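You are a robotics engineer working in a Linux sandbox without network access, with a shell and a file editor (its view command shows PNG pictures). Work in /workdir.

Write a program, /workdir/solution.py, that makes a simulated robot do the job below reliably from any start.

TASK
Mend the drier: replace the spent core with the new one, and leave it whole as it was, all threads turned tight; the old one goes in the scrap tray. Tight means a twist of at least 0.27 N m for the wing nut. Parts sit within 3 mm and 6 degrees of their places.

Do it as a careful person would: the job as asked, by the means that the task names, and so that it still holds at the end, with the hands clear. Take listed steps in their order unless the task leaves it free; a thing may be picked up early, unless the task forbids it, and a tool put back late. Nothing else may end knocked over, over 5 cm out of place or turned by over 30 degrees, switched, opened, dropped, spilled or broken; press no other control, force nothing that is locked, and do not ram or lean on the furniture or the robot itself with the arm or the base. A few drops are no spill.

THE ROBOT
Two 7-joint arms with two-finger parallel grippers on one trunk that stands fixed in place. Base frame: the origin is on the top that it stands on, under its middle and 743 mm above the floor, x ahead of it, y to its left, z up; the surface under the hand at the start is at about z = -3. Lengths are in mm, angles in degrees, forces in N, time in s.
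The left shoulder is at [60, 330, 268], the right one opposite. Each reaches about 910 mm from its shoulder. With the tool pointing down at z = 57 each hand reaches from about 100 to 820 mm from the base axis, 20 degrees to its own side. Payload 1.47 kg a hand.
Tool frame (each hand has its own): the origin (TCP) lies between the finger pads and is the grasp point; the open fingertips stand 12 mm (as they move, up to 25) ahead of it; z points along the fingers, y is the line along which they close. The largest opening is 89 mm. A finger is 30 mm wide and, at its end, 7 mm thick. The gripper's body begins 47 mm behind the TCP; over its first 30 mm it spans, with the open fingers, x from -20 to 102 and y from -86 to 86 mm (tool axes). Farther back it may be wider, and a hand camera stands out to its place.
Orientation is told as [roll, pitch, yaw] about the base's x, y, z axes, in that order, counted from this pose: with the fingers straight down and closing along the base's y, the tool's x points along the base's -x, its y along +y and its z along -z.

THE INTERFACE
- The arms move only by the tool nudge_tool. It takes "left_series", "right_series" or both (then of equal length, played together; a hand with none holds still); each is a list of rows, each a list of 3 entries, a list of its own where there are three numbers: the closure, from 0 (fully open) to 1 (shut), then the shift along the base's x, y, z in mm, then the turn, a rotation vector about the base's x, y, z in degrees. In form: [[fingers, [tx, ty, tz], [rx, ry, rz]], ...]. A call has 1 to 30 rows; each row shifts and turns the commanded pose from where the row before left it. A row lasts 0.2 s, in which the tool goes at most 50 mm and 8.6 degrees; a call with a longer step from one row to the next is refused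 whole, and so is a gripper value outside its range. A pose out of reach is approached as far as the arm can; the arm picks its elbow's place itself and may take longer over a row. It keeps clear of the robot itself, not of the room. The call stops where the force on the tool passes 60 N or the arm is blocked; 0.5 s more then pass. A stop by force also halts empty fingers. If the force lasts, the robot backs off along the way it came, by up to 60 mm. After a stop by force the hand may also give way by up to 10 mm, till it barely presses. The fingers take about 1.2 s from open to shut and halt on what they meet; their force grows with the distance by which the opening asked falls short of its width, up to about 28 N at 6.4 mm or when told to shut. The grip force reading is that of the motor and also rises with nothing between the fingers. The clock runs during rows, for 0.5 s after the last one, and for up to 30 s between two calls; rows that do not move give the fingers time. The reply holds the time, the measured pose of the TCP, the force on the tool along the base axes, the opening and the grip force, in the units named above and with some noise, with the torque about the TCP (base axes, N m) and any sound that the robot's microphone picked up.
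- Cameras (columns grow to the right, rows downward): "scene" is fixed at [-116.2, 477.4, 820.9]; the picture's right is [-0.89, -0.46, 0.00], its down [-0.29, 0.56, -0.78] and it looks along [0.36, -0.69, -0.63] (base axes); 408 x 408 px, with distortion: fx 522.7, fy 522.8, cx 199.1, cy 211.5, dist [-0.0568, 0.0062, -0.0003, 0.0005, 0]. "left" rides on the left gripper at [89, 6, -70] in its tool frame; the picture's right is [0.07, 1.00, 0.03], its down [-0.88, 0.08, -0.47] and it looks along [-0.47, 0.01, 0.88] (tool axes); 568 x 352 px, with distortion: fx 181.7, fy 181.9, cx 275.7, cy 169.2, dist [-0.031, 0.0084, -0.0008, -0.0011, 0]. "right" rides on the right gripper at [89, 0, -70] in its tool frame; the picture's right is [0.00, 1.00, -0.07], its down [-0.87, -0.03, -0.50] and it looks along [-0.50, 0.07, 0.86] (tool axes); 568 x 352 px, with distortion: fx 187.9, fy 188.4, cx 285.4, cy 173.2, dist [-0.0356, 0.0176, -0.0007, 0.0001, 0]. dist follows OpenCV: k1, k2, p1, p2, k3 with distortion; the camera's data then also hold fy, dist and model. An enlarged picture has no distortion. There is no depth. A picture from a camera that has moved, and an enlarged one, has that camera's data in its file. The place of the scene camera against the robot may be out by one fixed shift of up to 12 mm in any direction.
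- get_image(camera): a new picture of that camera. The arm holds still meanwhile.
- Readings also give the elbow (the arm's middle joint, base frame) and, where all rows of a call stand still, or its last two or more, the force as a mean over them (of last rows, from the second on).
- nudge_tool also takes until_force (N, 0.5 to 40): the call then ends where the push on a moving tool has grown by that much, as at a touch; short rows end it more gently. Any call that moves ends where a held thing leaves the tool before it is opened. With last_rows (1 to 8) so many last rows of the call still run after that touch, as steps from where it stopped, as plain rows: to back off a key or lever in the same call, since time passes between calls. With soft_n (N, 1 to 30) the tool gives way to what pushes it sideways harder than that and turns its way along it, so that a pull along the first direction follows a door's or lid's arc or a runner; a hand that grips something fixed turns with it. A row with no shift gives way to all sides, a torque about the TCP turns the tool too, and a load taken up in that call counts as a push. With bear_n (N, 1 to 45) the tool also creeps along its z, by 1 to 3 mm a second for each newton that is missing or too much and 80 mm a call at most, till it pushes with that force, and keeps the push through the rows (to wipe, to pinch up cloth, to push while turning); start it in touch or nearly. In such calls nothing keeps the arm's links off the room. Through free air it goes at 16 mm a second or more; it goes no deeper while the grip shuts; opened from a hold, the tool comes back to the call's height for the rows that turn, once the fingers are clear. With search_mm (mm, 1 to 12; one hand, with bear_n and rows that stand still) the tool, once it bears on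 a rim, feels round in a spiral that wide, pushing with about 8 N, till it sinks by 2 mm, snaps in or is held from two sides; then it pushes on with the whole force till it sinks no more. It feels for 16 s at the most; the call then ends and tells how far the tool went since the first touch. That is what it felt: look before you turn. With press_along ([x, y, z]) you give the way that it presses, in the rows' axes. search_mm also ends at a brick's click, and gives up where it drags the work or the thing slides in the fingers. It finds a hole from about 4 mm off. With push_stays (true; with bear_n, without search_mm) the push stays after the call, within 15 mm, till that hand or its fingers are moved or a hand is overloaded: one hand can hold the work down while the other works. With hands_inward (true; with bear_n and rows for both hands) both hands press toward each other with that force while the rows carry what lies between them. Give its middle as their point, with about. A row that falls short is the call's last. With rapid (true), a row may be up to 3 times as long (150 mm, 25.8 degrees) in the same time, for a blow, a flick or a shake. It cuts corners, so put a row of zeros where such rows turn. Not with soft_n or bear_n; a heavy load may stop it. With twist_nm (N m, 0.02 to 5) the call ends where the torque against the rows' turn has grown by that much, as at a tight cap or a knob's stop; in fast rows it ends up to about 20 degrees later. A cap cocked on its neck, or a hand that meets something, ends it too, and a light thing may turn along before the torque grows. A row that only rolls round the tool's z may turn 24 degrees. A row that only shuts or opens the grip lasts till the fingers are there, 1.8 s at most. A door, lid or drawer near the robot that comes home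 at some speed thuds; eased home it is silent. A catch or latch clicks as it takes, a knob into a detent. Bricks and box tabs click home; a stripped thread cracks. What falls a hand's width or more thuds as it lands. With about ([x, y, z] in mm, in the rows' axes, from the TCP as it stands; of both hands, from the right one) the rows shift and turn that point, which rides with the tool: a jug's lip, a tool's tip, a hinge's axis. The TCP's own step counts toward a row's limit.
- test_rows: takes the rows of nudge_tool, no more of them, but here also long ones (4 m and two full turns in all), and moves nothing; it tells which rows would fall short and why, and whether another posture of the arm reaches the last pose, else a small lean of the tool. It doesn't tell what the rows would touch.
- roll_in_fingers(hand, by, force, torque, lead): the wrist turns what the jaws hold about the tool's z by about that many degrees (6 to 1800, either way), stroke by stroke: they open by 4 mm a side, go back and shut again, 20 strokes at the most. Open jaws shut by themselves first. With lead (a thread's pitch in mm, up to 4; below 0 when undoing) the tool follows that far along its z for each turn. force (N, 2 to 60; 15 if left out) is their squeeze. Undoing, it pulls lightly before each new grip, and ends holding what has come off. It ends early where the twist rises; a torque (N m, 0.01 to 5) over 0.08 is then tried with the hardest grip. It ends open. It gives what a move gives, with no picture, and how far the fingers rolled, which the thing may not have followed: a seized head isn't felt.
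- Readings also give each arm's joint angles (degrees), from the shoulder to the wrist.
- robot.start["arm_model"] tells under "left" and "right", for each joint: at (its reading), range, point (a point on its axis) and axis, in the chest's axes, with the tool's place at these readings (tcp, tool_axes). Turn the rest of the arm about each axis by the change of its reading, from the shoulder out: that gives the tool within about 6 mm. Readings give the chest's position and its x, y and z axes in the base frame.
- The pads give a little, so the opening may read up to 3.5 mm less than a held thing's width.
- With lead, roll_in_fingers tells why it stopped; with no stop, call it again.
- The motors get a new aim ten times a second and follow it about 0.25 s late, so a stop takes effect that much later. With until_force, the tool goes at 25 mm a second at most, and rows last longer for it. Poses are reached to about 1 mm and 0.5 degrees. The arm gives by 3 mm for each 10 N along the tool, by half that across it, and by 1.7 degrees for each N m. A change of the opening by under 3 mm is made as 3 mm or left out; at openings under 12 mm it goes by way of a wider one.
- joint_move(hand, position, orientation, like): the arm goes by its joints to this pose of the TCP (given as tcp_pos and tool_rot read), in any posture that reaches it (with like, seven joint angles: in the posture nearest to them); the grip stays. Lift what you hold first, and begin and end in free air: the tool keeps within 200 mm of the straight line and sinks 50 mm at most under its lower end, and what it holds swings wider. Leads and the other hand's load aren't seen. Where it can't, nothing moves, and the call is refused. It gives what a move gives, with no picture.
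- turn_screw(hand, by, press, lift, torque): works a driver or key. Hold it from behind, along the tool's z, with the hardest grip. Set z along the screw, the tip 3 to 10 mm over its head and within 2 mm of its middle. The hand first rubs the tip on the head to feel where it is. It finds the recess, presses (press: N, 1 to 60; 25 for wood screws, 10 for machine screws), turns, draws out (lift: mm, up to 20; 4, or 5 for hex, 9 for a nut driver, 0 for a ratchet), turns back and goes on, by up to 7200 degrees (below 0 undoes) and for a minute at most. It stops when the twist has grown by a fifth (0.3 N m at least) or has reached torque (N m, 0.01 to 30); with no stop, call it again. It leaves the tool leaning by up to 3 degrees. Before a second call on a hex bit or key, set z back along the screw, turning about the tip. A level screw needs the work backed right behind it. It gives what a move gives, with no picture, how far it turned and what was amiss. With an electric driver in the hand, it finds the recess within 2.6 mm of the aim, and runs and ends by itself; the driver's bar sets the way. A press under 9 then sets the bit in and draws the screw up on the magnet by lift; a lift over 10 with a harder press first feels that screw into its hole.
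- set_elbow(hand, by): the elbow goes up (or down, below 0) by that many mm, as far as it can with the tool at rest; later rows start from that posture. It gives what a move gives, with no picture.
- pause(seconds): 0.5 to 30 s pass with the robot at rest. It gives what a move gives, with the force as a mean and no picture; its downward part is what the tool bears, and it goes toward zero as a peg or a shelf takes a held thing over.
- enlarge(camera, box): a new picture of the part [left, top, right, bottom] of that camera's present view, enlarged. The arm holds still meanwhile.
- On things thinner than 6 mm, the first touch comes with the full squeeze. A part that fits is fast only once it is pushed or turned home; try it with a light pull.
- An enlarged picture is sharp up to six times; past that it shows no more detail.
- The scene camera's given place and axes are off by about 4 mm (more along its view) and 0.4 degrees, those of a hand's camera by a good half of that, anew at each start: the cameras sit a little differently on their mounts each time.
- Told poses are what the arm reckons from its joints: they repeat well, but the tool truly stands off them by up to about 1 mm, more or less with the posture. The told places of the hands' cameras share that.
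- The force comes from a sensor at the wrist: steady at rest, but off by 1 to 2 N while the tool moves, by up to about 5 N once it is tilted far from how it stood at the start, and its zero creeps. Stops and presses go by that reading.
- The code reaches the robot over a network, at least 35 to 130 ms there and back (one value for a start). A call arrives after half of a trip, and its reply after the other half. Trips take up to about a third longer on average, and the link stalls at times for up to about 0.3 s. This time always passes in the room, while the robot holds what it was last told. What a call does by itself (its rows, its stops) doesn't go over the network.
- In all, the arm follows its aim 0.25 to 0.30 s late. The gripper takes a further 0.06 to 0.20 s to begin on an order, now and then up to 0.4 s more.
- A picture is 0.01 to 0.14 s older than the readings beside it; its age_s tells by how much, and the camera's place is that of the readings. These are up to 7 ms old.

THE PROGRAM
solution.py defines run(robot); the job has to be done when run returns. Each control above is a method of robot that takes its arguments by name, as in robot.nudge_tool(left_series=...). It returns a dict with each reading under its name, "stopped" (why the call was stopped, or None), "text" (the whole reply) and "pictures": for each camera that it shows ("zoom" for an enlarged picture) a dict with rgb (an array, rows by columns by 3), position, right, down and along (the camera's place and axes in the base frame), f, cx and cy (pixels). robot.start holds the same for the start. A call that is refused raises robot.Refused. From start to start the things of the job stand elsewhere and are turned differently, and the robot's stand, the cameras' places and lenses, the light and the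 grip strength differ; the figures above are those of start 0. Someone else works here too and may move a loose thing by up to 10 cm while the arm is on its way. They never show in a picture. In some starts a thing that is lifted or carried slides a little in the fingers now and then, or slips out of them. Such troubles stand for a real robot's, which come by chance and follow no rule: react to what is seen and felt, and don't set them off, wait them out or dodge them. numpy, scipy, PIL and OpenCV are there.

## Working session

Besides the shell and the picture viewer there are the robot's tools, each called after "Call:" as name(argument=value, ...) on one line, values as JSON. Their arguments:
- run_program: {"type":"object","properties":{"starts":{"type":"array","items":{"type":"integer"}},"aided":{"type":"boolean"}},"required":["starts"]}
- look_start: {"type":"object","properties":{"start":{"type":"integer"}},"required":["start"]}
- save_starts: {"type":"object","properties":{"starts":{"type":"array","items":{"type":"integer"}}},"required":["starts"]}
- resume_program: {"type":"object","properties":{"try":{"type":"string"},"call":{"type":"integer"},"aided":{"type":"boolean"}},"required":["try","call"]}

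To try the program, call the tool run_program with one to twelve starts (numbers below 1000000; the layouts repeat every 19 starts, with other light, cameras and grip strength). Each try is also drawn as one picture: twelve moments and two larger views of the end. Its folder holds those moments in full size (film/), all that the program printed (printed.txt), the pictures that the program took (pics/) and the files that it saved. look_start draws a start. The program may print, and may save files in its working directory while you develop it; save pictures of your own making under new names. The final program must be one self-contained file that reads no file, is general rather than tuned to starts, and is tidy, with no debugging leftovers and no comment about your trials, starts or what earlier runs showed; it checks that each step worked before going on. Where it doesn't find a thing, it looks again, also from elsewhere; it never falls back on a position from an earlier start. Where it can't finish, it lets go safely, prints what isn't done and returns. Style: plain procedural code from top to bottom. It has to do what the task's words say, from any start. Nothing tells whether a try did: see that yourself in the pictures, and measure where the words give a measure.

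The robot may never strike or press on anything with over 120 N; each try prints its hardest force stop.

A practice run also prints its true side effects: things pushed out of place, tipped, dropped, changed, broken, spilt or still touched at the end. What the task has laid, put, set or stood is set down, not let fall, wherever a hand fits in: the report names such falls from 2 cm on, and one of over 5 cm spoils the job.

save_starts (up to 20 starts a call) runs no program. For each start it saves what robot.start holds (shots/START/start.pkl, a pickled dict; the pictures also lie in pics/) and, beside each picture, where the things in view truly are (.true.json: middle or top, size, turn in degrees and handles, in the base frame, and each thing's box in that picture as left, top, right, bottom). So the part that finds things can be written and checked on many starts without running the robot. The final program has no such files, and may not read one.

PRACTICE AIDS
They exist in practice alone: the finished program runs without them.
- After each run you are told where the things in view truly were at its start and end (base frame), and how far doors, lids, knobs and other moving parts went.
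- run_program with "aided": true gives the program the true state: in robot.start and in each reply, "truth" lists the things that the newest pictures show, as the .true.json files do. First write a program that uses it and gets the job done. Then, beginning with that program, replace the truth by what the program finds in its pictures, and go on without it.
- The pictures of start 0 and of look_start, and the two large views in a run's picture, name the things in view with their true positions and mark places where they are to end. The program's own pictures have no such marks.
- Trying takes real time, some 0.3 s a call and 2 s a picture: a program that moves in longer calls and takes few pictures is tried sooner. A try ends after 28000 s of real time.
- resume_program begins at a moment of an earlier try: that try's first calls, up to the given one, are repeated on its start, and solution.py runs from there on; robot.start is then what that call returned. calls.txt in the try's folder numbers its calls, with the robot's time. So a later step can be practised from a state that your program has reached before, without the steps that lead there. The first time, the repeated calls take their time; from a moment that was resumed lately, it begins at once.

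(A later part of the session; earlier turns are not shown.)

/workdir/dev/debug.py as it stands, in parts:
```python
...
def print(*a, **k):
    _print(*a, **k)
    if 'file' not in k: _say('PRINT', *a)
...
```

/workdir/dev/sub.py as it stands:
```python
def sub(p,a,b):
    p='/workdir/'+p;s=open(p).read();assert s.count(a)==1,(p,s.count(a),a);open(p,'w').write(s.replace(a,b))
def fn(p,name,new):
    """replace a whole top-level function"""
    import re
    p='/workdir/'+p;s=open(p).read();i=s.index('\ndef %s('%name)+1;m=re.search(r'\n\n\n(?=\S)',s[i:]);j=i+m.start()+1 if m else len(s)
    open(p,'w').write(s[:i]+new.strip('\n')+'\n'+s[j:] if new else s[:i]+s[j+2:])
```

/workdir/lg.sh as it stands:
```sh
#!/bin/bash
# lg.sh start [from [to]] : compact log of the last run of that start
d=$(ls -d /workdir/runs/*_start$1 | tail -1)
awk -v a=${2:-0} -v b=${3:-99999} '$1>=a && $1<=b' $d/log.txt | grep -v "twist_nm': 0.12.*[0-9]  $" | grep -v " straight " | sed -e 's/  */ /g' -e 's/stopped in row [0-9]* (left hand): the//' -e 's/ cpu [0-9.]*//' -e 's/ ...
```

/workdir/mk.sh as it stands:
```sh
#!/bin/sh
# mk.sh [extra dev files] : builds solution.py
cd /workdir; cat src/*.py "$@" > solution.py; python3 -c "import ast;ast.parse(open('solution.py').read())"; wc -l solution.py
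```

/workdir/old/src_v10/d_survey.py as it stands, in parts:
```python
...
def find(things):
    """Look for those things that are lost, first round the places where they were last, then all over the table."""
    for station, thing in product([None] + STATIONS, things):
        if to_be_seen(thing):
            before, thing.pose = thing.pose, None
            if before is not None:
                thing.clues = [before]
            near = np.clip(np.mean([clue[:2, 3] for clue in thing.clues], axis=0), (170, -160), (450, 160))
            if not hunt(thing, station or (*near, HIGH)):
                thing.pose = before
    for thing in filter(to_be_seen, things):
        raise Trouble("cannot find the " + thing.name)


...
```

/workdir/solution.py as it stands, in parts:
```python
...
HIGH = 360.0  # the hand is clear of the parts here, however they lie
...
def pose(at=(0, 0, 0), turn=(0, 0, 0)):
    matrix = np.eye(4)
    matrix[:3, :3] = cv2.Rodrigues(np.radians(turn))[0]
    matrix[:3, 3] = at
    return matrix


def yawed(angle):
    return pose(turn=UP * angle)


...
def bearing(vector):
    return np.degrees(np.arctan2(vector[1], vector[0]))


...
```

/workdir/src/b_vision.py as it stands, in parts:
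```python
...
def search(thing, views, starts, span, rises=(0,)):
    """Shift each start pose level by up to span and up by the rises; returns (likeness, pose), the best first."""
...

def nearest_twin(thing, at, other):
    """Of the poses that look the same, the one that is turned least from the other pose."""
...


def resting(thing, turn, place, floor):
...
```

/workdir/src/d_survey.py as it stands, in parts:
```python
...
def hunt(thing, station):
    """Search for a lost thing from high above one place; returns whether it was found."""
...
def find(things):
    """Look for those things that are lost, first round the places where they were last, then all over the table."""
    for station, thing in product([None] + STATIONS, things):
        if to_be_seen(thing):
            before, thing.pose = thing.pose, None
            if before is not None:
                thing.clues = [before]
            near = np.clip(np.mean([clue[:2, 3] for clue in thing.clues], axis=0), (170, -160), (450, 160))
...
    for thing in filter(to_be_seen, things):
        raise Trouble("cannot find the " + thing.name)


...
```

```bash
cd /workdir && for s in 369 370 372; do echo == $s; W=200 ./lg.sh $s | grep -a -B4 -A3 "Mishap"; done; for s in 367 371; do echo == $s; W=170 ./lg.sh $s | grep -a " x " | head -20; done
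```

```text
== 369
 534.0 tool [303.9 -57.9 166.4] yaw 173 lean [0.1 0.3] wrist 51 w 21.5
 542.7 identify -> 0.27 shell [303.5 -57.6 98.6] foot 29.6 yaw 83.0 tilt 0.1 | true [304, -58, 97] foot 30.0 yaw -97.0 tilt 0 v71-72 q 0.84 l 0.32 c348
 548.3 MOVED wing nut [[176.0, 40.0, 3.0], [160.0, -81.0, 3.0]] [93.0, -47.0, 3.0] 62.0 0
 548.3 still_there -> False wing nut [160.1 -81. 3.7] foot -8.3 yaw 60.7 tilt 0.3 | true [93, -47, 3] foot -9.0 yaw 62.0 tilt 0 v73-73 q 0.16 l 0.00 c353
 548.3 PRINT Mishap: the wing nut is not where it was.
 558.2 identify -> 0.28 shell [303.6 -57.8 99.1] foot 30.1 yaw 83.0 tilt 0.1 | true [304, -58, 97] foot 30.0 yaw -97.0 tilt 0 v74-75 q 0.88 l 0.32 c360
 566.5 identify -> 0.24 scrap tray [395.7 211.1 8.1] foot -7.8 yaw 79.0 tilt 0.0 | true [396, 209, 8] foot -9.0 yaw -101.0 tilt 0 v76-77 q 0.78 l 0.31 c367
 572.5 identify -> 0.3 spent core [396. 208.9 33.7] foot -5.4 yaw 99.9 tilt 0.3 | true [397, 209, 34] foot -5.0 yaw -81.0 tilt 0 v78-79 q 0.77 l 0.39 c373
== 370
 363.4 still_there -> True shell [244.9 -89.5 108.8] foot 36.9 yaw 90.5 tilt 0.1 | true [245, -89, 108] foot 38.0 yaw -89.0 tilt 0 v32-32 q 0.90 l 0.25 c210
 368.8 pick -> None shell [244.9 -89.5 108.8] foot 36.9 yaw 90.5 tilt 0.1 | true [245, -89, 108] foot 38.0 yaw -89.0 tilt 0 v31-32 c213
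 368.8 tool [245.8 -89.1 178.3] yaw -180 lean [-0.5 0.1] wrist 67 w 22.4
 372.1 . {} [245.9, -88.5, 261.4] -179.7 F [0.1, 0.2, 0.1] Tz 0.01 w 0.0 the held thing left the tool; the comman 
 376.1 PRINT Mishap: the shell has slipped.
 423.3 identify -> 0.3 shell [244.6 -90.3 108.3] foot 36.4 yaw 90.5 tilt 0.2 | true [245, -90, 108] foot 38.0 yaw -89.0 tilt 0 v37-38 q 0.88 l 0.34 c235
 433.9 identify -> 0.28 shell [245.1 -90. 108.9] foot 37.1 yaw 90.6 tilt 0.3 | true [245, -90, 108] foot 38.0 yaw -89.0 tilt 0 v39-40 q 0.89 l 0.31 c241
 433.9 hunt -> True shell [245.1 -90. 108.9] foot 37.1 yaw 90.6 tilt 0.3 | true [245, -90, 108] foot 38.0 yaw -89.0 tilt 0 v33-40 c241
== 372
 483.2 still_there -> True new core [97.1 -220.7 28.9] foot -9.0 yaw 2.6 tilt 0.8 | true [96, -220, 30] foot -8.0 yaw -114.0 tilt 0 v57-57 q 0.64 l 0.24 c287
 491.0 pick -> None new core [97.1 -220.7 28.9] foot -9.0 yaw 2.6 tilt 0.8 | true [96, -220, 30] foot -8.0 yaw -114.0 tilt 0 v55-57 c293
 491.0 tool [98. -216.5 66.3] yaw -107 lean [-11. 3.6] wrist 167 w 48.0
 493.7 . {} [139.9, -106.2, 113.0] -109.8 F [-1.0, -0.4, 0.2] Tz 0.03 w 12.4 the held thing left the tool; the comman 
 497.7 PRINT Mishap: the new core has slipped.
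 511.0 identify -> 0.24 shell [490.7 10.1 58.5] foot -8.3 yaw 100.0 tilt 0.1 | true [490, 10, 57] foot -8.0 yaw -80.0 tilt 0 v58-59 q 0.80 l 0.30 c307
 514.7 identify -> 0.0 shell [490.7 10.1 58.5] foot -8.3 yaw 100.0 tilt 0.1 | true [490, 10, 57] foot -8.0 yaw -80.0 tilt 0 v60-60 q 0.65 l 0.00 c310
 522.6 identify -> 0.3 scrap tray [304.7 158.2 9.7] foot -7.8 yaw 89.8 tilt 0.0 | true [304, 160, 10] foot -8.0 yaw -90.0 tilt 0 v61-62 q 0.80 l 0.38 c316
== 367
== 371
 641.5 x left hand would fall short: row 7, 8, 9, 10, 11, 12 (row 7: the arm would meet the other arm; short by 0.0 mm and 8.0 degrees; ano
```

```bash
cd /workdir && cat > /tmp/p.py <<'EOF'
exec(open('dev/sub.py').read())
fn('src/b_vision.py', 'nearest_twin', '''
def nearest_twin(thing, at, other):
    """Of the poses that look the same, the one that is turned least from the other pose."""
    turn = inv(at) @ other
    twist = bearing([turn[0, 0] + turn[1, 1], turn[1, 0] - turn[0, 1]])
    return at @ yawed(thing.period * round(twist / thing.period))
''')
sub('src/d_survey.py', '''            if not hunt(thing, station or (*near, HIGH)):
                thing.pose = before
''', '''            found = hunt(thing, station or (*near, HIGH))
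            thing.pose = nearest_twin(thing, thing.pose, thing.clues[-1]) if found else before
''')
EOF
grep -q "twist = bearing" src/b_vision.py || python3 /tmp/p.py; ./mk.sh; python3 dev/lint.py; awk 'length>120' solution.py
python3 - <<'EOF'
import re,glob
for f in sorted(glob.glob('/workdir/runs/*/log.txt')):
    L=open(f,errors='ignore').read().split('\n')
    last=None;tool=None;slip=None
    for i,l in enumerate(L):
        m=re.search(r'pick -> None shell .*true .* yaw (\S+) tilt (\S+)',l)
        if m:
            last=(float(m[1]),float(m[2]));t=re.search(r'yaw (\S+)',L[i+1]);tool=float(t[1]) if t else None;slip=None
        m=re.search(r'\] (\S+) F .*held thing left',l)
        if m and last: slip=float(m[1])
        m=re.search(r'hunt -> True shell .*true .* yaw (\S+) tilt (\S+)',l)
        if m and last and tool is not None:
            y=last[0]+((slip-tool) if slip is not None else 0)
            print(f.split('/')[3],'held yaw %.0f tilt %.0f'%(y,last[1]),'(real slip)' if slip is not None else '(yaw at pick)','found',m[1],m[2],'diff %.0f'%((float(m[1])-y+180)%360-180))
EOF
```

```text
1798 solution.py
unused top ['run'] dups []
attrs never read set()
019_start1 held yaw -84 tilt 0 (yaw at pick) found -26.0 89 diff 58
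019_start14 held yaw -81 tilt 0 (yaw at pick) found -35.0 90 diff 46
019_start2 held yaw -100 tilt 0 (yaw at pick) found -152.0 90 diff -52
019_start9 held yaw -89 tilt 0 (yaw at pick) found -89.0 6 diff 0
020_start14 held yaw -80 tilt 0 (yaw at pick) found -73.0 90 diff 7
020_start16 held yaw -80 tilt 0 (yaw at pick) found -80.0 0 diff 0
020_start17 held yaw -79 tilt 0 (yaw at pick) found -80.0 0 diff -1
020_start2 held yaw -96 tilt 0 (real slip) found -97.0 0 diff -0
020_start7 held yaw -90 tilt 0 (yaw at pick) found -79.0 0 diff 11
021_start304 held yaw -82 tilt 0 (real slip) found -136.0 89 diff -54
022_start17 held yaw -79 tilt 0 (yaw at pick) found -80.0 0 diff -1
022_start19 held yaw -87 tilt 0 (yaw at pick) found -85.0 6 diff 2
022_start34 held yaw -100 tilt 0 (yaw at pick) found -103.0 0 diff -3
022_start5 held yaw -86 tilt 0 (yaw at pick) found -64.0 80 diff 22
024_start332 held yaw -89 tilt 0 (real slip) found -89.0 0 diff -0
035_start12 held yaw -100 tilt 0 (yaw at pick) found -97.0 0 diff 3
035_start2 held yaw -100 tilt 0 (yaw at pick) found -38.0 90 diff 62
035_start7 held yaw -90 tilt 0 (real slip) found -90.0 0 diff 0
037_start10 held yaw -97 tilt 0 (yaw at pick) found -97.0 2 diff 0
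037_start16 held yaw -80 tilt 0 (yaw at pick) found -83.0 0 diff -3
037_start18 held yaw -94 tilt 0 (yaw at pick) found -82.0 0 diff 12
037_start5 held yaw -86 tilt 0 (yaw at pick) found -70.0 83 diff 16
037_start5 held yaw -70 tilt 83 (yaw at pick) found 9.0 89 diff 79
039_start366 held yaw -80 tilt 0 (real slip) found -136.0 89 diff -56
039_start370 held yaw -89 tilt 0 (real slip) found -89.0 0 diff -0
```

```bash
cd /workdir && rm -rf old/src_v11; cp -r src old/src_v11; ./mk.sh; grep -c "debug\|pickle\|open(" solution.py; md5sum solution.py
```

```text
1798 solution.py
0
04f01c16254ed1becd6de2e8ce78feb8  solution.py
```

Call:
run_program(starts=[352,353,354,355,356,357,358,359,360,361,365,381])

```text
start 352: the program ran to its end; ended at 1230 s after 842 calls; force stops 0; side effects: none; picture: runs/040_start352/film.png
truly, at the start (base frame, mm): new core middle [46.0, -218.0, 39.0], turned -98.0 degrees; drier shell middle [152.0, -111.0, 110.0], turned -97.0 degrees; wing nut middle [159.0, -52.0, 166.0], turned -97.0 degrees; wing nut middle [144.0, -171.0, 168.0], turned 113.0 degrees; scrap tray top [138.0, 148.0, 1.0], turned -66.0 degrees; leaflet middle [380.0, -367.0, 124.0], turned -117.0 degrees
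truly, at the end (base frame, mm): drier shell middle [151.0, -112.0, 110.0], turned -97.0 degrees; wing nut middle [159.0, -52.0, 166.0], turned -53.0 degrees; wing nut middle [144.0, -171.0, 166.0], turned -100.0 degrees; spent core middle [138.0, 146.0, 43.0], turned -100.0 degrees; scrap tray top [138.0, 148.0, 1.0], turned -66.0 degrees; leaflet middle [380.0, -367.0, 124.0], turned -117.0 degrees
Mishap: the wing nut is not where it was.
The drier is mended.

start 353: the program ran to its end; ended at 1143 s after 763 calls; force stops 0; side effects: none; picture: runs/040_start353/film.png
truly, at the start (base frame, mm): new core middle [96.0, -220.0, 30.0], turned -114.0 degrees; drier shell middle [245.0, -95.0, 95.0], turned -93.0 degrees; wing nut middle [249.0, -40.0, 146.0], turned -93.0 degrees; wing nut middle [242.0, -150.0, 148.0], turned -27.0 degrees; scrap tray top [304.0, 161.0, -4.0], turned -90.0 degrees; leaflet middle [457.0, -477.0, 125.0], turned -93.0 degrees
truly, at the end (base frame, mm): drier shell middle [246.0, -95.0, 95.0], turned -94.0 degrees; wing nut middle [249.0, -40.0, 146.0], turned -173.0 degrees; wing nut middle [242.0, -150.0, 146.0], turned -74.0 degrees; spent core middle [305.0, 158.0, 34.0], turned -82.0 degrees; scrap tray top [304.0, 161.0, -4.0], turned -90.0 degrees; leaflet middle [457.0, -477.0, 125.0], turned -93.0 degrees
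Mishap: the wing nut is not where it was.
The drier is mended.

start 354: the program ran to its end; ended at 1176 s after 725 calls; force stops 0; side effects: none; picture: runs/040_start354/film.png
truly, at the start (base frame, mm): new core middle [445.0, 14.0, 36.0], turned 29.0 degrees; drier shell middle [325.0, 8.0, 104.0], turned -86.0 degrees; wing nut middle [321.0, 66.0, 158.0], turned -86.0 degrees; wing nut middle [329.0, -50.0, 159.0], turned -78.0 degrees; scrap tray top [445.0, 299.0, 0.0], turned -63.0 degrees; leaflet middle [534.0, -286.0, 123.0], turned -107.0 degrees; scrap tray middle [445.0, 299.0, 13.0], turned -63.0 degrees
truly, at the end (base frame, mm): drier shell middle [326.0, 8.0, 104.0], turned -86.0 degrees; wing nut middle [321.0, 66.0, 158.0], turned 156.0 degrees; wing nut middle [329.0, -50.0, 158.0], turned 92.0 degrees; spent core middle [448.0, 297.0, 40.0], turned -80.0 degrees; scrap tray top [445.0, 299.0, 0.0], turned -63.0 degrees
Mishap: the spring plate is not where it was.
The drier is mended.

start 355: the program ran to its end; ended at 1108 s after 753 calls; force stops 0; side effects: none; picture: runs/040_start355/film.png
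truly, at the start (base frame, mm): new core middle [147.0, -220.0, 32.0], turned -79.0 degrees; drier shell middle [282.0, -25.0, 100.0], turned -94.0 degrees; wing nut middle [285.0, 32.0, 154.0], turned -94.0 degrees; wing nut middle [278.0, -83.0, 154.0], turned -94.0 degrees; scrap tray top [444.0, 176.0, -3.0], turned -100.0 degrees; leaflet middle [502.0, -418.0, 131.0], turned -106.0 degrees; scrap tray middle [444.0, 176.0, 9.0], turned -100.0 degrees
truly, at the end (base frame, mm): new core middle [282.0, -26.0, 72.0], turned -53.0 degrees; spring plate middle [282.0, -25.0, 119.0], turned -95.0 degrees; drier shell middle [281.0, -25.0, 100.0], turned -95.0 degrees; wing nut middle [285.0, 32.0, 154.0], turned -51.0 degrees; wing nut middle [278.0, -83.0, 154.0], turned -90.0 degrees; spent core middle [440.0, 172.0, 36.0], turned -80.0 degrees; scrap tray top [444.0, 176.0, -4.0], turned -100.0 degrees
The drier is mended.

start 356: the program ran to its end; ended at 1202 s after 754 calls; force stops 0; side effects: none; picture: runs/040_start356/film.png
truly, at the start (base frame, mm): new core middle [100.0, -42.0, 38.0], turned 151.0 degrees; drier shell middle [254.0, -97.0, 108.0], turned -92.0 degrees; wing nut middle [256.0, -37.0, 164.0], turned -92.0 degrees; wing nut middle [252.0, -156.0, 165.0], turned -69.0 degrees; scrap tray top [262.0, 138.0, 1.0], turned -106.0 degrees; leaflet middle [420.0, -275.0, 131.0], turned -93.0 degrees; scrap tray middle [262.0, 138.0, 14.0], turned -106.0 degrees
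truly, at the end (base frame, mm): drier shell middle [254.0, -96.0, 108.0], turned -92.0 degrees; wing nut middle [256.0, -37.0, 164.0], turned 161.0 degrees; wing nut middle [252.0, -156.0, 164.0], turned -63.0 degrees; spent core middle [264.0, 141.0, 42.0], turned -80.0 degrees; scrap tray top [262.0, 138.0, 1.0], turned -106.0 degrees; leaflet middle [420.0, -275.0, 131.0], turned -93.0 degrees
The drier is mended.

start 357: the program ran to its end; ended at 997 s after 638 calls; force stops 0; side effects: none; picture: runs/040_start357/film.png
truly, at the start (base frame, mm): new core middle [253.0, -313.0, 40.0], turned -24.0 degrees; drier shell middle [333.0, -104.0, 113.0], turned -85.0 degrees; wing nut middle [328.0, -43.0, 173.0], turned 106.0 degrees; wing nut middle [339.0, -166.0, 171.0], turned -85.0 degrees; scrap tray top [421.0, 125.0, 1.0], turned -99.0 degrees; scrap tray middle [421.0, 125.0, 14.0], turned -99.0 degrees; leaflet middle [522.0, -329.0, 121.0], turned -93.0 degrees
truly, at the end (base frame, mm): drier shell middle [334.0, -105.0, 113.0], turned -85.0 degrees; wing nut middle [328.0, -43.0, 171.0], turned 23.0 degrees; wing nut middle [339.0, -166.0, 171.0], turned -15.0 degrees; spent core middle [421.0, 124.0, 44.0], turned -80.0 degrees; scrap tray middle [421.0, 125.0, 14.0], turned -99.0 degrees
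The drier is mended.

start 358: the program ran to its end; ended at 1019 s after 615 calls; force stops 0; side effects: none; picture: runs/040_start358/film.png
truly, at the start (base frame, mm): new core middle [259.0, -305.0, 35.0], turned -72.0 degrees; drier shell middle [275.0, -93.0, 108.0], turned -91.0 degrees; wing nut middle [277.0, -31.0, 168.0], turned -133.0 degrees; wing nut middle [274.0, -154.0, 165.0], turned -91.0 degrees; scrap tray top [334.0, 187.0, -3.0], turned -95.0 degrees
truly, at the end (base frame, mm): drier shell middle [276.0, -94.0, 108.0], turned -91.0 degrees; wing nut middle [277.0, -31.0, 165.0], turned 66.0 degrees; wing nut middle [274.0, -154.0, 165.0], turned -129.0 degrees; spent core middle [333.0, 186.0, 39.0], turned -80.0 degrees; scrap tray top [334.0, 187.0, -3.0], turned -95.0 degrees
The drier is mended.

start 359: the program ran to its end; ended at 1045 s after 693 calls; force stops 0; side effects: none; picture: runs/040_start359/film.png
truly, at the start (base frame, mm): new core middle [393.0, -138.0, 38.0], turned 68.0 degrees; drier shell middle [216.0, -118.0, 109.0], turned -85.0 degrees; wing nut middle [211.0, -58.0, 168.0], turned 124.0 degrees; wing nut middle [221.0, -179.0, 165.0], turned -85.0 degrees; scrap tray top [367.0, 108.0, 0.0], turned -59.0 degrees; leaflet middle [541.0, -433.0, 124.0], turned -89.0 degrees; scrap tray middle [367.0, 108.0, 14.0], turned -59.0 degrees
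truly, at the end (base frame, mm): drier shell middle [217.0, -119.0, 109.0], turned -86.0 degrees; wing nut middle [211.0, -58.0, 166.0], turned 27.0 degrees; wing nut middle [221.0, -179.0, 165.0], turned 124.0 degrees; spent core middle [368.0, 107.0, 42.0], turned -100.0 degrees
The drier is mended.

start 360: the program ran to its end; ended at 1049 s after 694 calls; force stops 0; side effects: none; picture: runs/040_start360/film.png
truly, at the start (base frame, mm): new core middle [458.0, -107.0, 31.0], turned 72.0 degrees; drier shell middle [305.0, -125.0, 102.0], turned -94.0 degrees; wing nut middle [309.0, -65.0, 158.0], turned 148.0 degrees; wing nut middle [300.0, -184.0, 157.0], turned -94.0 degrees; scrap tray top [223.0, 170.0, -6.0], turned -104.0 degrees; leaflet middle [463.0, -528.0, 131.0], turned -108.0 degrees; scrap tray middle [223.0, 170.0, 7.0], turned -104.0 degrees
truly, at the end (base frame, mm): drier shell middle [305.0, -125.0, 102.0], turned -95.0 degrees; wing nut middle [309.0, -65.0, 157.0], turned -167.0 degrees; wing nut middle [300.0, -184.0, 157.0], turned -121.0 degrees; spent core middle [223.0, 170.0, 35.0], turned -80.0 degrees; scrap tray top [223.0, 170.0, -6.0], turned -104.0 degrees; leaflet middle [463.0, -528.0, 131.0], turned -108.0 degrees
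The drier is mended.

start 361: the program ran to its end; ended at 1038 s after 664 calls; force stops 0; side effects: none; picture: runs/040_start361/film.png
truly, at the start (base frame, mm): new core middle [240.0, -201.0, 40.0], turned 95.0 degrees; drier shell middle [255.0, -23.0, 113.0], turned -87.0 degrees; wing nut middle [252.0, 40.0, 174.0], turned -100.0 degrees; wing nut middle [259.0, -85.0, 173.0], turned -148.0 degrees; scrap tray top [348.0, 160.0, 1.0], turned -83.0 degrees; leaflet middle [592.0, -225.0, 129.0], turned -90.0 degrees
truly, at the end (base frame, mm): drier shell middle [256.0, -23.0, 113.0], turned -87.0 degrees; wing nut middle [252.0, 40.0, 172.0], turned 105.0 degrees; wing nut middle [259.0, -85.0, 172.0], turned -99.0 degrees; spent core middle [348.0, 157.0, 44.0], turned -80.0 degrees; scrap tray top [348.0, 160.0, 1.0], turned -83.0 degrees; scrap tray middle [348.0, 160.0, 14.0], turned -83.0 degrees
The drier is mended.

start 365: the program ran to its end; ended at 948 s after 617 calls; force stops 0; side effects: none; picture: runs/040_start365/film.png
truly, at the start (base frame, mm): new core middle [450.0, 45.0, 33.0], turned 167.0 degrees; drier shell middle [335.0, -53.0, 103.0], turned -86.0 degrees; wing nut middle [331.0, 7.0, 160.0], turned 7.0 degrees; wing nut middle [340.0, -113.0, 160.0], turned -86.0 degrees; scrap tray top [228.0, 129.0, -5.0], turned -40.0 degrees; scrap tray middle [228.0, 129.0, 9.0], turned -40.0 degrees; leaflet middle [564.0, -341.0, 122.0], turned -96.0 degrees
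truly, at the end (base frame, mm): drier shell middle [336.0, -54.0, 103.0], turned -86.0 degrees; wing nut middle [331.0, 7.0, 160.0], turned -58.0 degrees; wing nut middle [340.0, -113.0, 160.0], turned -68.0 degrees; spent core middle [230.0, 128.0, 37.0], turned -80.0 degrees; scrap tray top [228.0, 129.0, -5.0], turned -40.0 degrees; scrap tray middle [228.0, 129.0, 10.0], turned -40.0 degrees
The drier is mended.

start 381: the program ran to its end; ended at 1434 s after 867 calls; force stops 0; side effects: none; picture: runs/040_start381/film.png
truly, at the start (base frame, mm): new core middle [63.0, -168.0, 39.0], turned -174.0 degrees; drier shell middle [167.0, -75.0, 110.0], turned -84.0 degrees; wing nut middle [161.0, -15.0, 167.0], turned -84.0 degrees; wing nut middle [173.0, -135.0, 167.0], turned -84.0 degrees; scrap tray top [312.0, 83.0, 1.0], turned -92.0 degrees; leaflet middle [433.0, -306.0, 126.0], turned -80.0 degrees; scrap tray middle [312.0, 83.0, 15.0], turned -92.0 degrees
truly, at the end (base frame, mm): drier shell middle [167.0, -75.0, 110.0], turned -84.0 degrees; wing nut middle [161.0, -15.0, 167.0], turned 25.0 degrees; wing nut middle [173.0, -135.0, 167.0], turned 153.0 degrees; spent core middle [312.0, 83.0, 43.0], turned -81.0 degrees; scrap tray top [312.0, 83.0, 1.0], turned -92.0 degrees; leaflet middle [433.0, -306.0, 126.0], turned -80.0 degrees
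Mishap: the wing nut has slipped.
Mishap: the shell has slipped.
Mishap: the wing nut has slipped.
The drier is mended.
```

```bash
cd /workdir && md5sum solution.py runs/040_start381/solution.py runs/040_start352/solution.py; python3 - <<'EOF'
import cv2,numpy as np
ims=[]
for s in [352,353,354,355,356,357,358,359,360,361,365,381]:
    im=cv2.imread('/workdir/runs/040_start%d/film.png'%s)[600:,100:]
    im=cv2.resize(im,None,fx=.72,fy=.72,interpolation=cv2.INTER_AREA)
    cv2.putText(im,str(s),(312,24),0,.8,(255,255,255),2);ims.append(im)
cv2.imwrite('/workdir/ends_040.png',np.vstack([np.hstack(ims[i:i+2]) for i in range(0,12,2)]))
EOF
ls runs/040_start381 runs/040_start381/pics | head -12; cat runs/040_start381/printed.txt; grep -n "#" solution.py | grep -v -- "-----"; grep -n -i "trial\|start [0-9]\|earlier\|truth" solution.py
```

```text
04f01c16254ed1becd6de2e8ce78feb8  solution.py
04f01c16254ed1becd6de2e8ce78feb8  runs/040_start381/solution.py
04f01c16254ed1becd6de2e8ce78feb8  runs/040_start352/solution.py
runs/040_start381:
calls.txt
film
film.png
pics
printed.txt
solution.py

runs/040_start381/pics:
000_left.json
000_left.png
000_right.json
Mishap: the wing nut has slipped.
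Mishap: the shell has slipped.
Mishap: the wing nut has slipped.
The drier is mended.
20:WRIST_BACK, WRIST_ASIDE = 247.0, 76.0  # where the forearm ends, as seen from the TCP
22:PAST_WINGS = 52.0  # the opening at which the fingers pass round a nut's wings
23:HIGH = 360.0  # the hand is clear of the parts here, however they lie
24:TIGHT = 0.42  # N m
25:SURE = 0.08  # the least score of a fit that is believed
28:# The drier at its nominal size; heights count from the seat that core and shell stand on.
37:# Colours as (hue, tolerance of the hue, least saturation, most saturation).
1195:            # Enlarged pictures have a colour cast of their own.
1303:    # The cores have the same shape; the darker one is the spent one.
1427:        # A part at the table's far edge can only be had with the hand partly past it.
1434:    # A part may show badly from here: once it has been confirmed in the same place again, it is taken all the same.
1466:    # Most likely it sits as it was gripped, and it slides more readily than it swings.
1535:        # It will have to be pinched once more, and the hand needs room for that.
1791:        # The second nut draws the shell down further, so the first one is tried again, and all is looked at once more.
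```

View /workdir/ends_040.png

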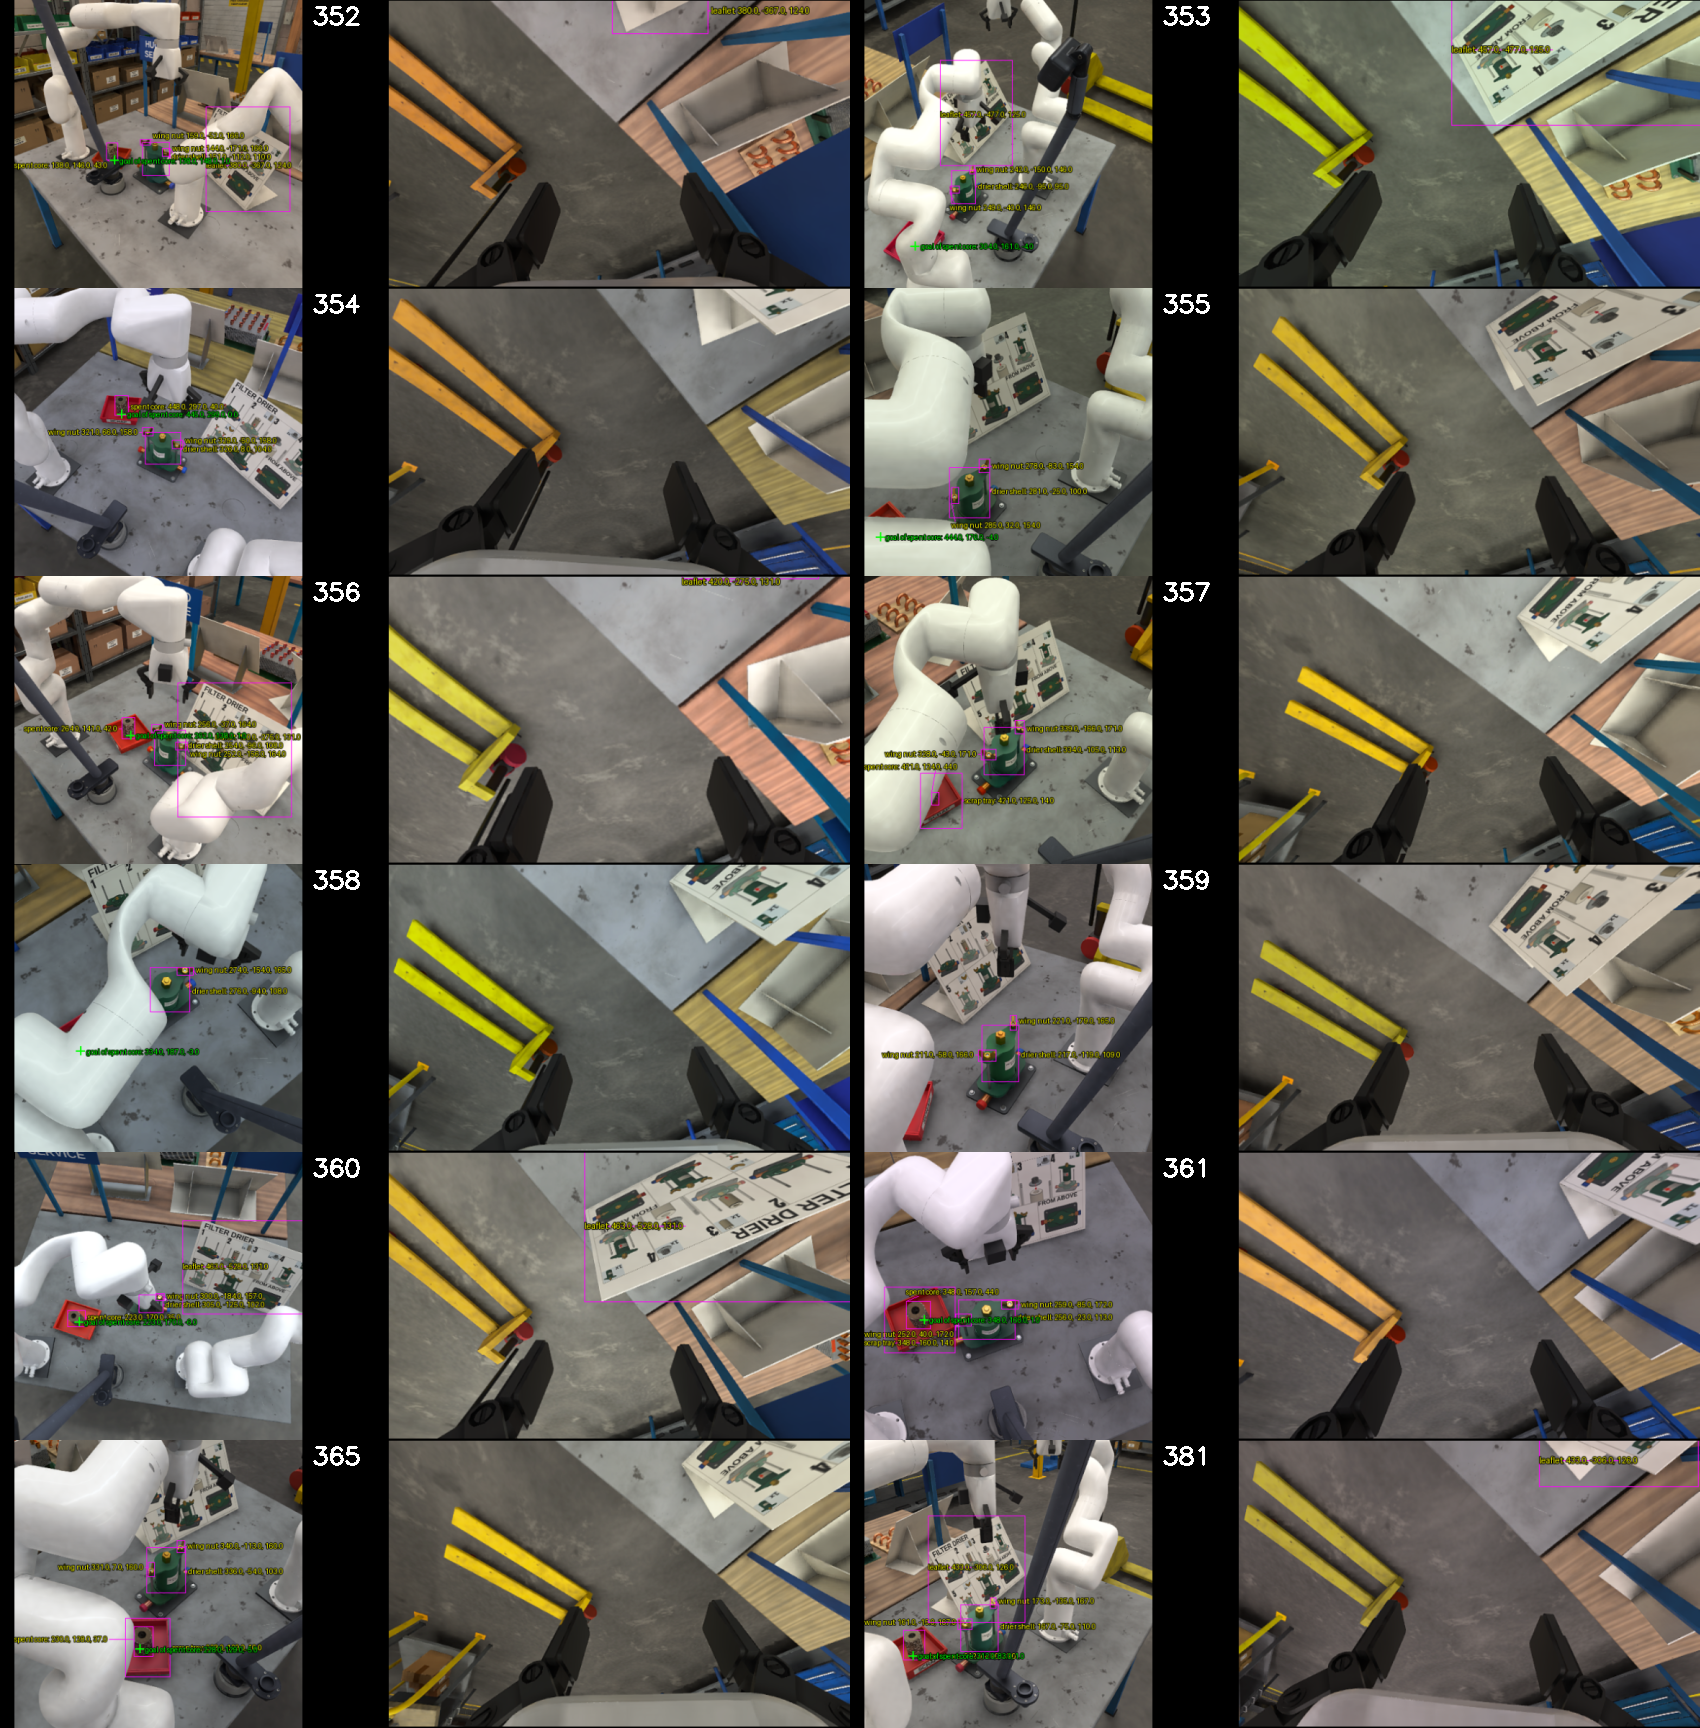

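View /workdir/runs/040_start381/film.png

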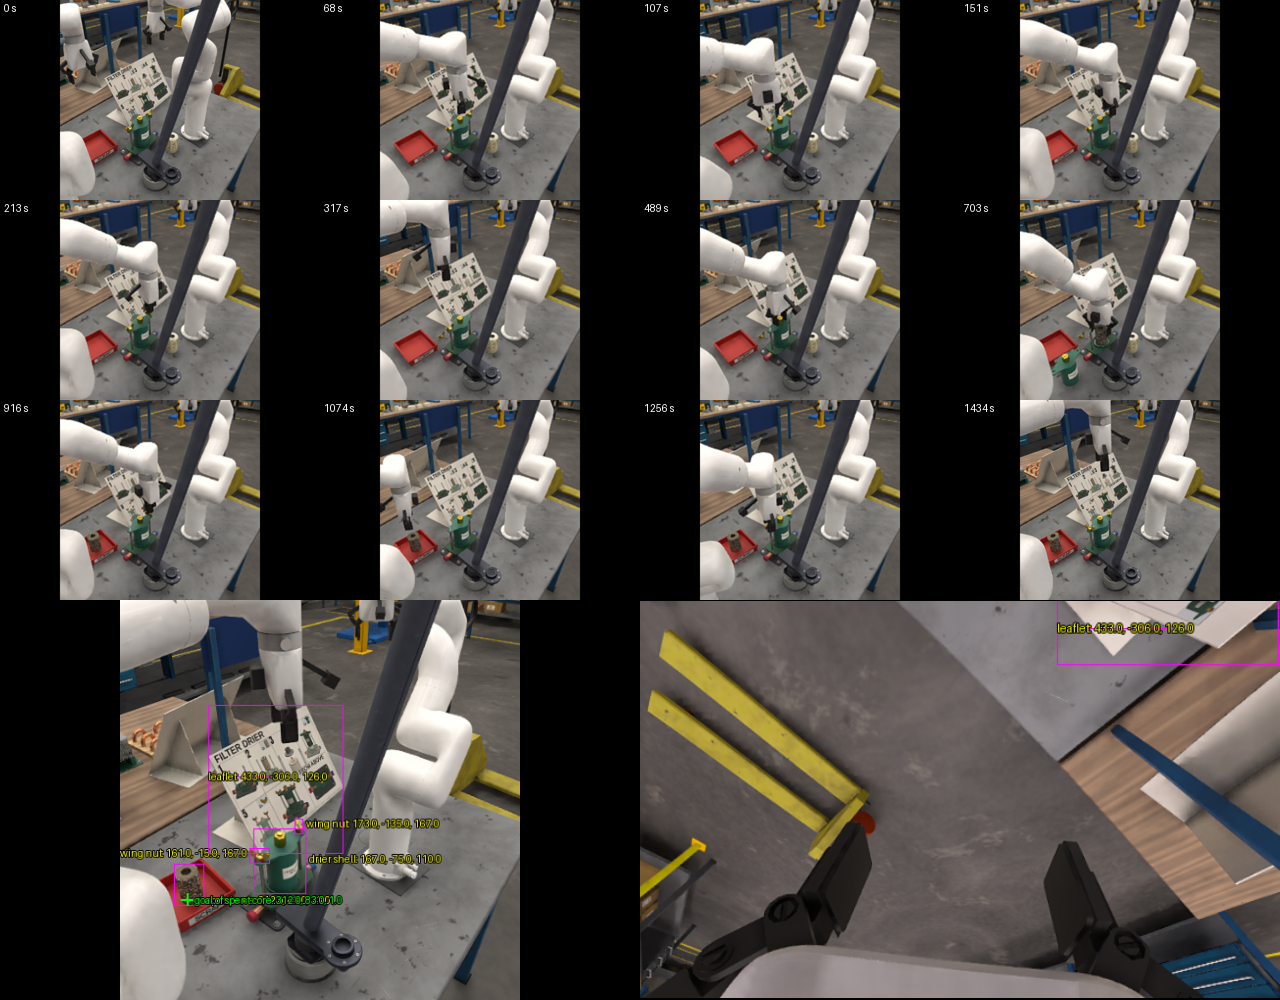

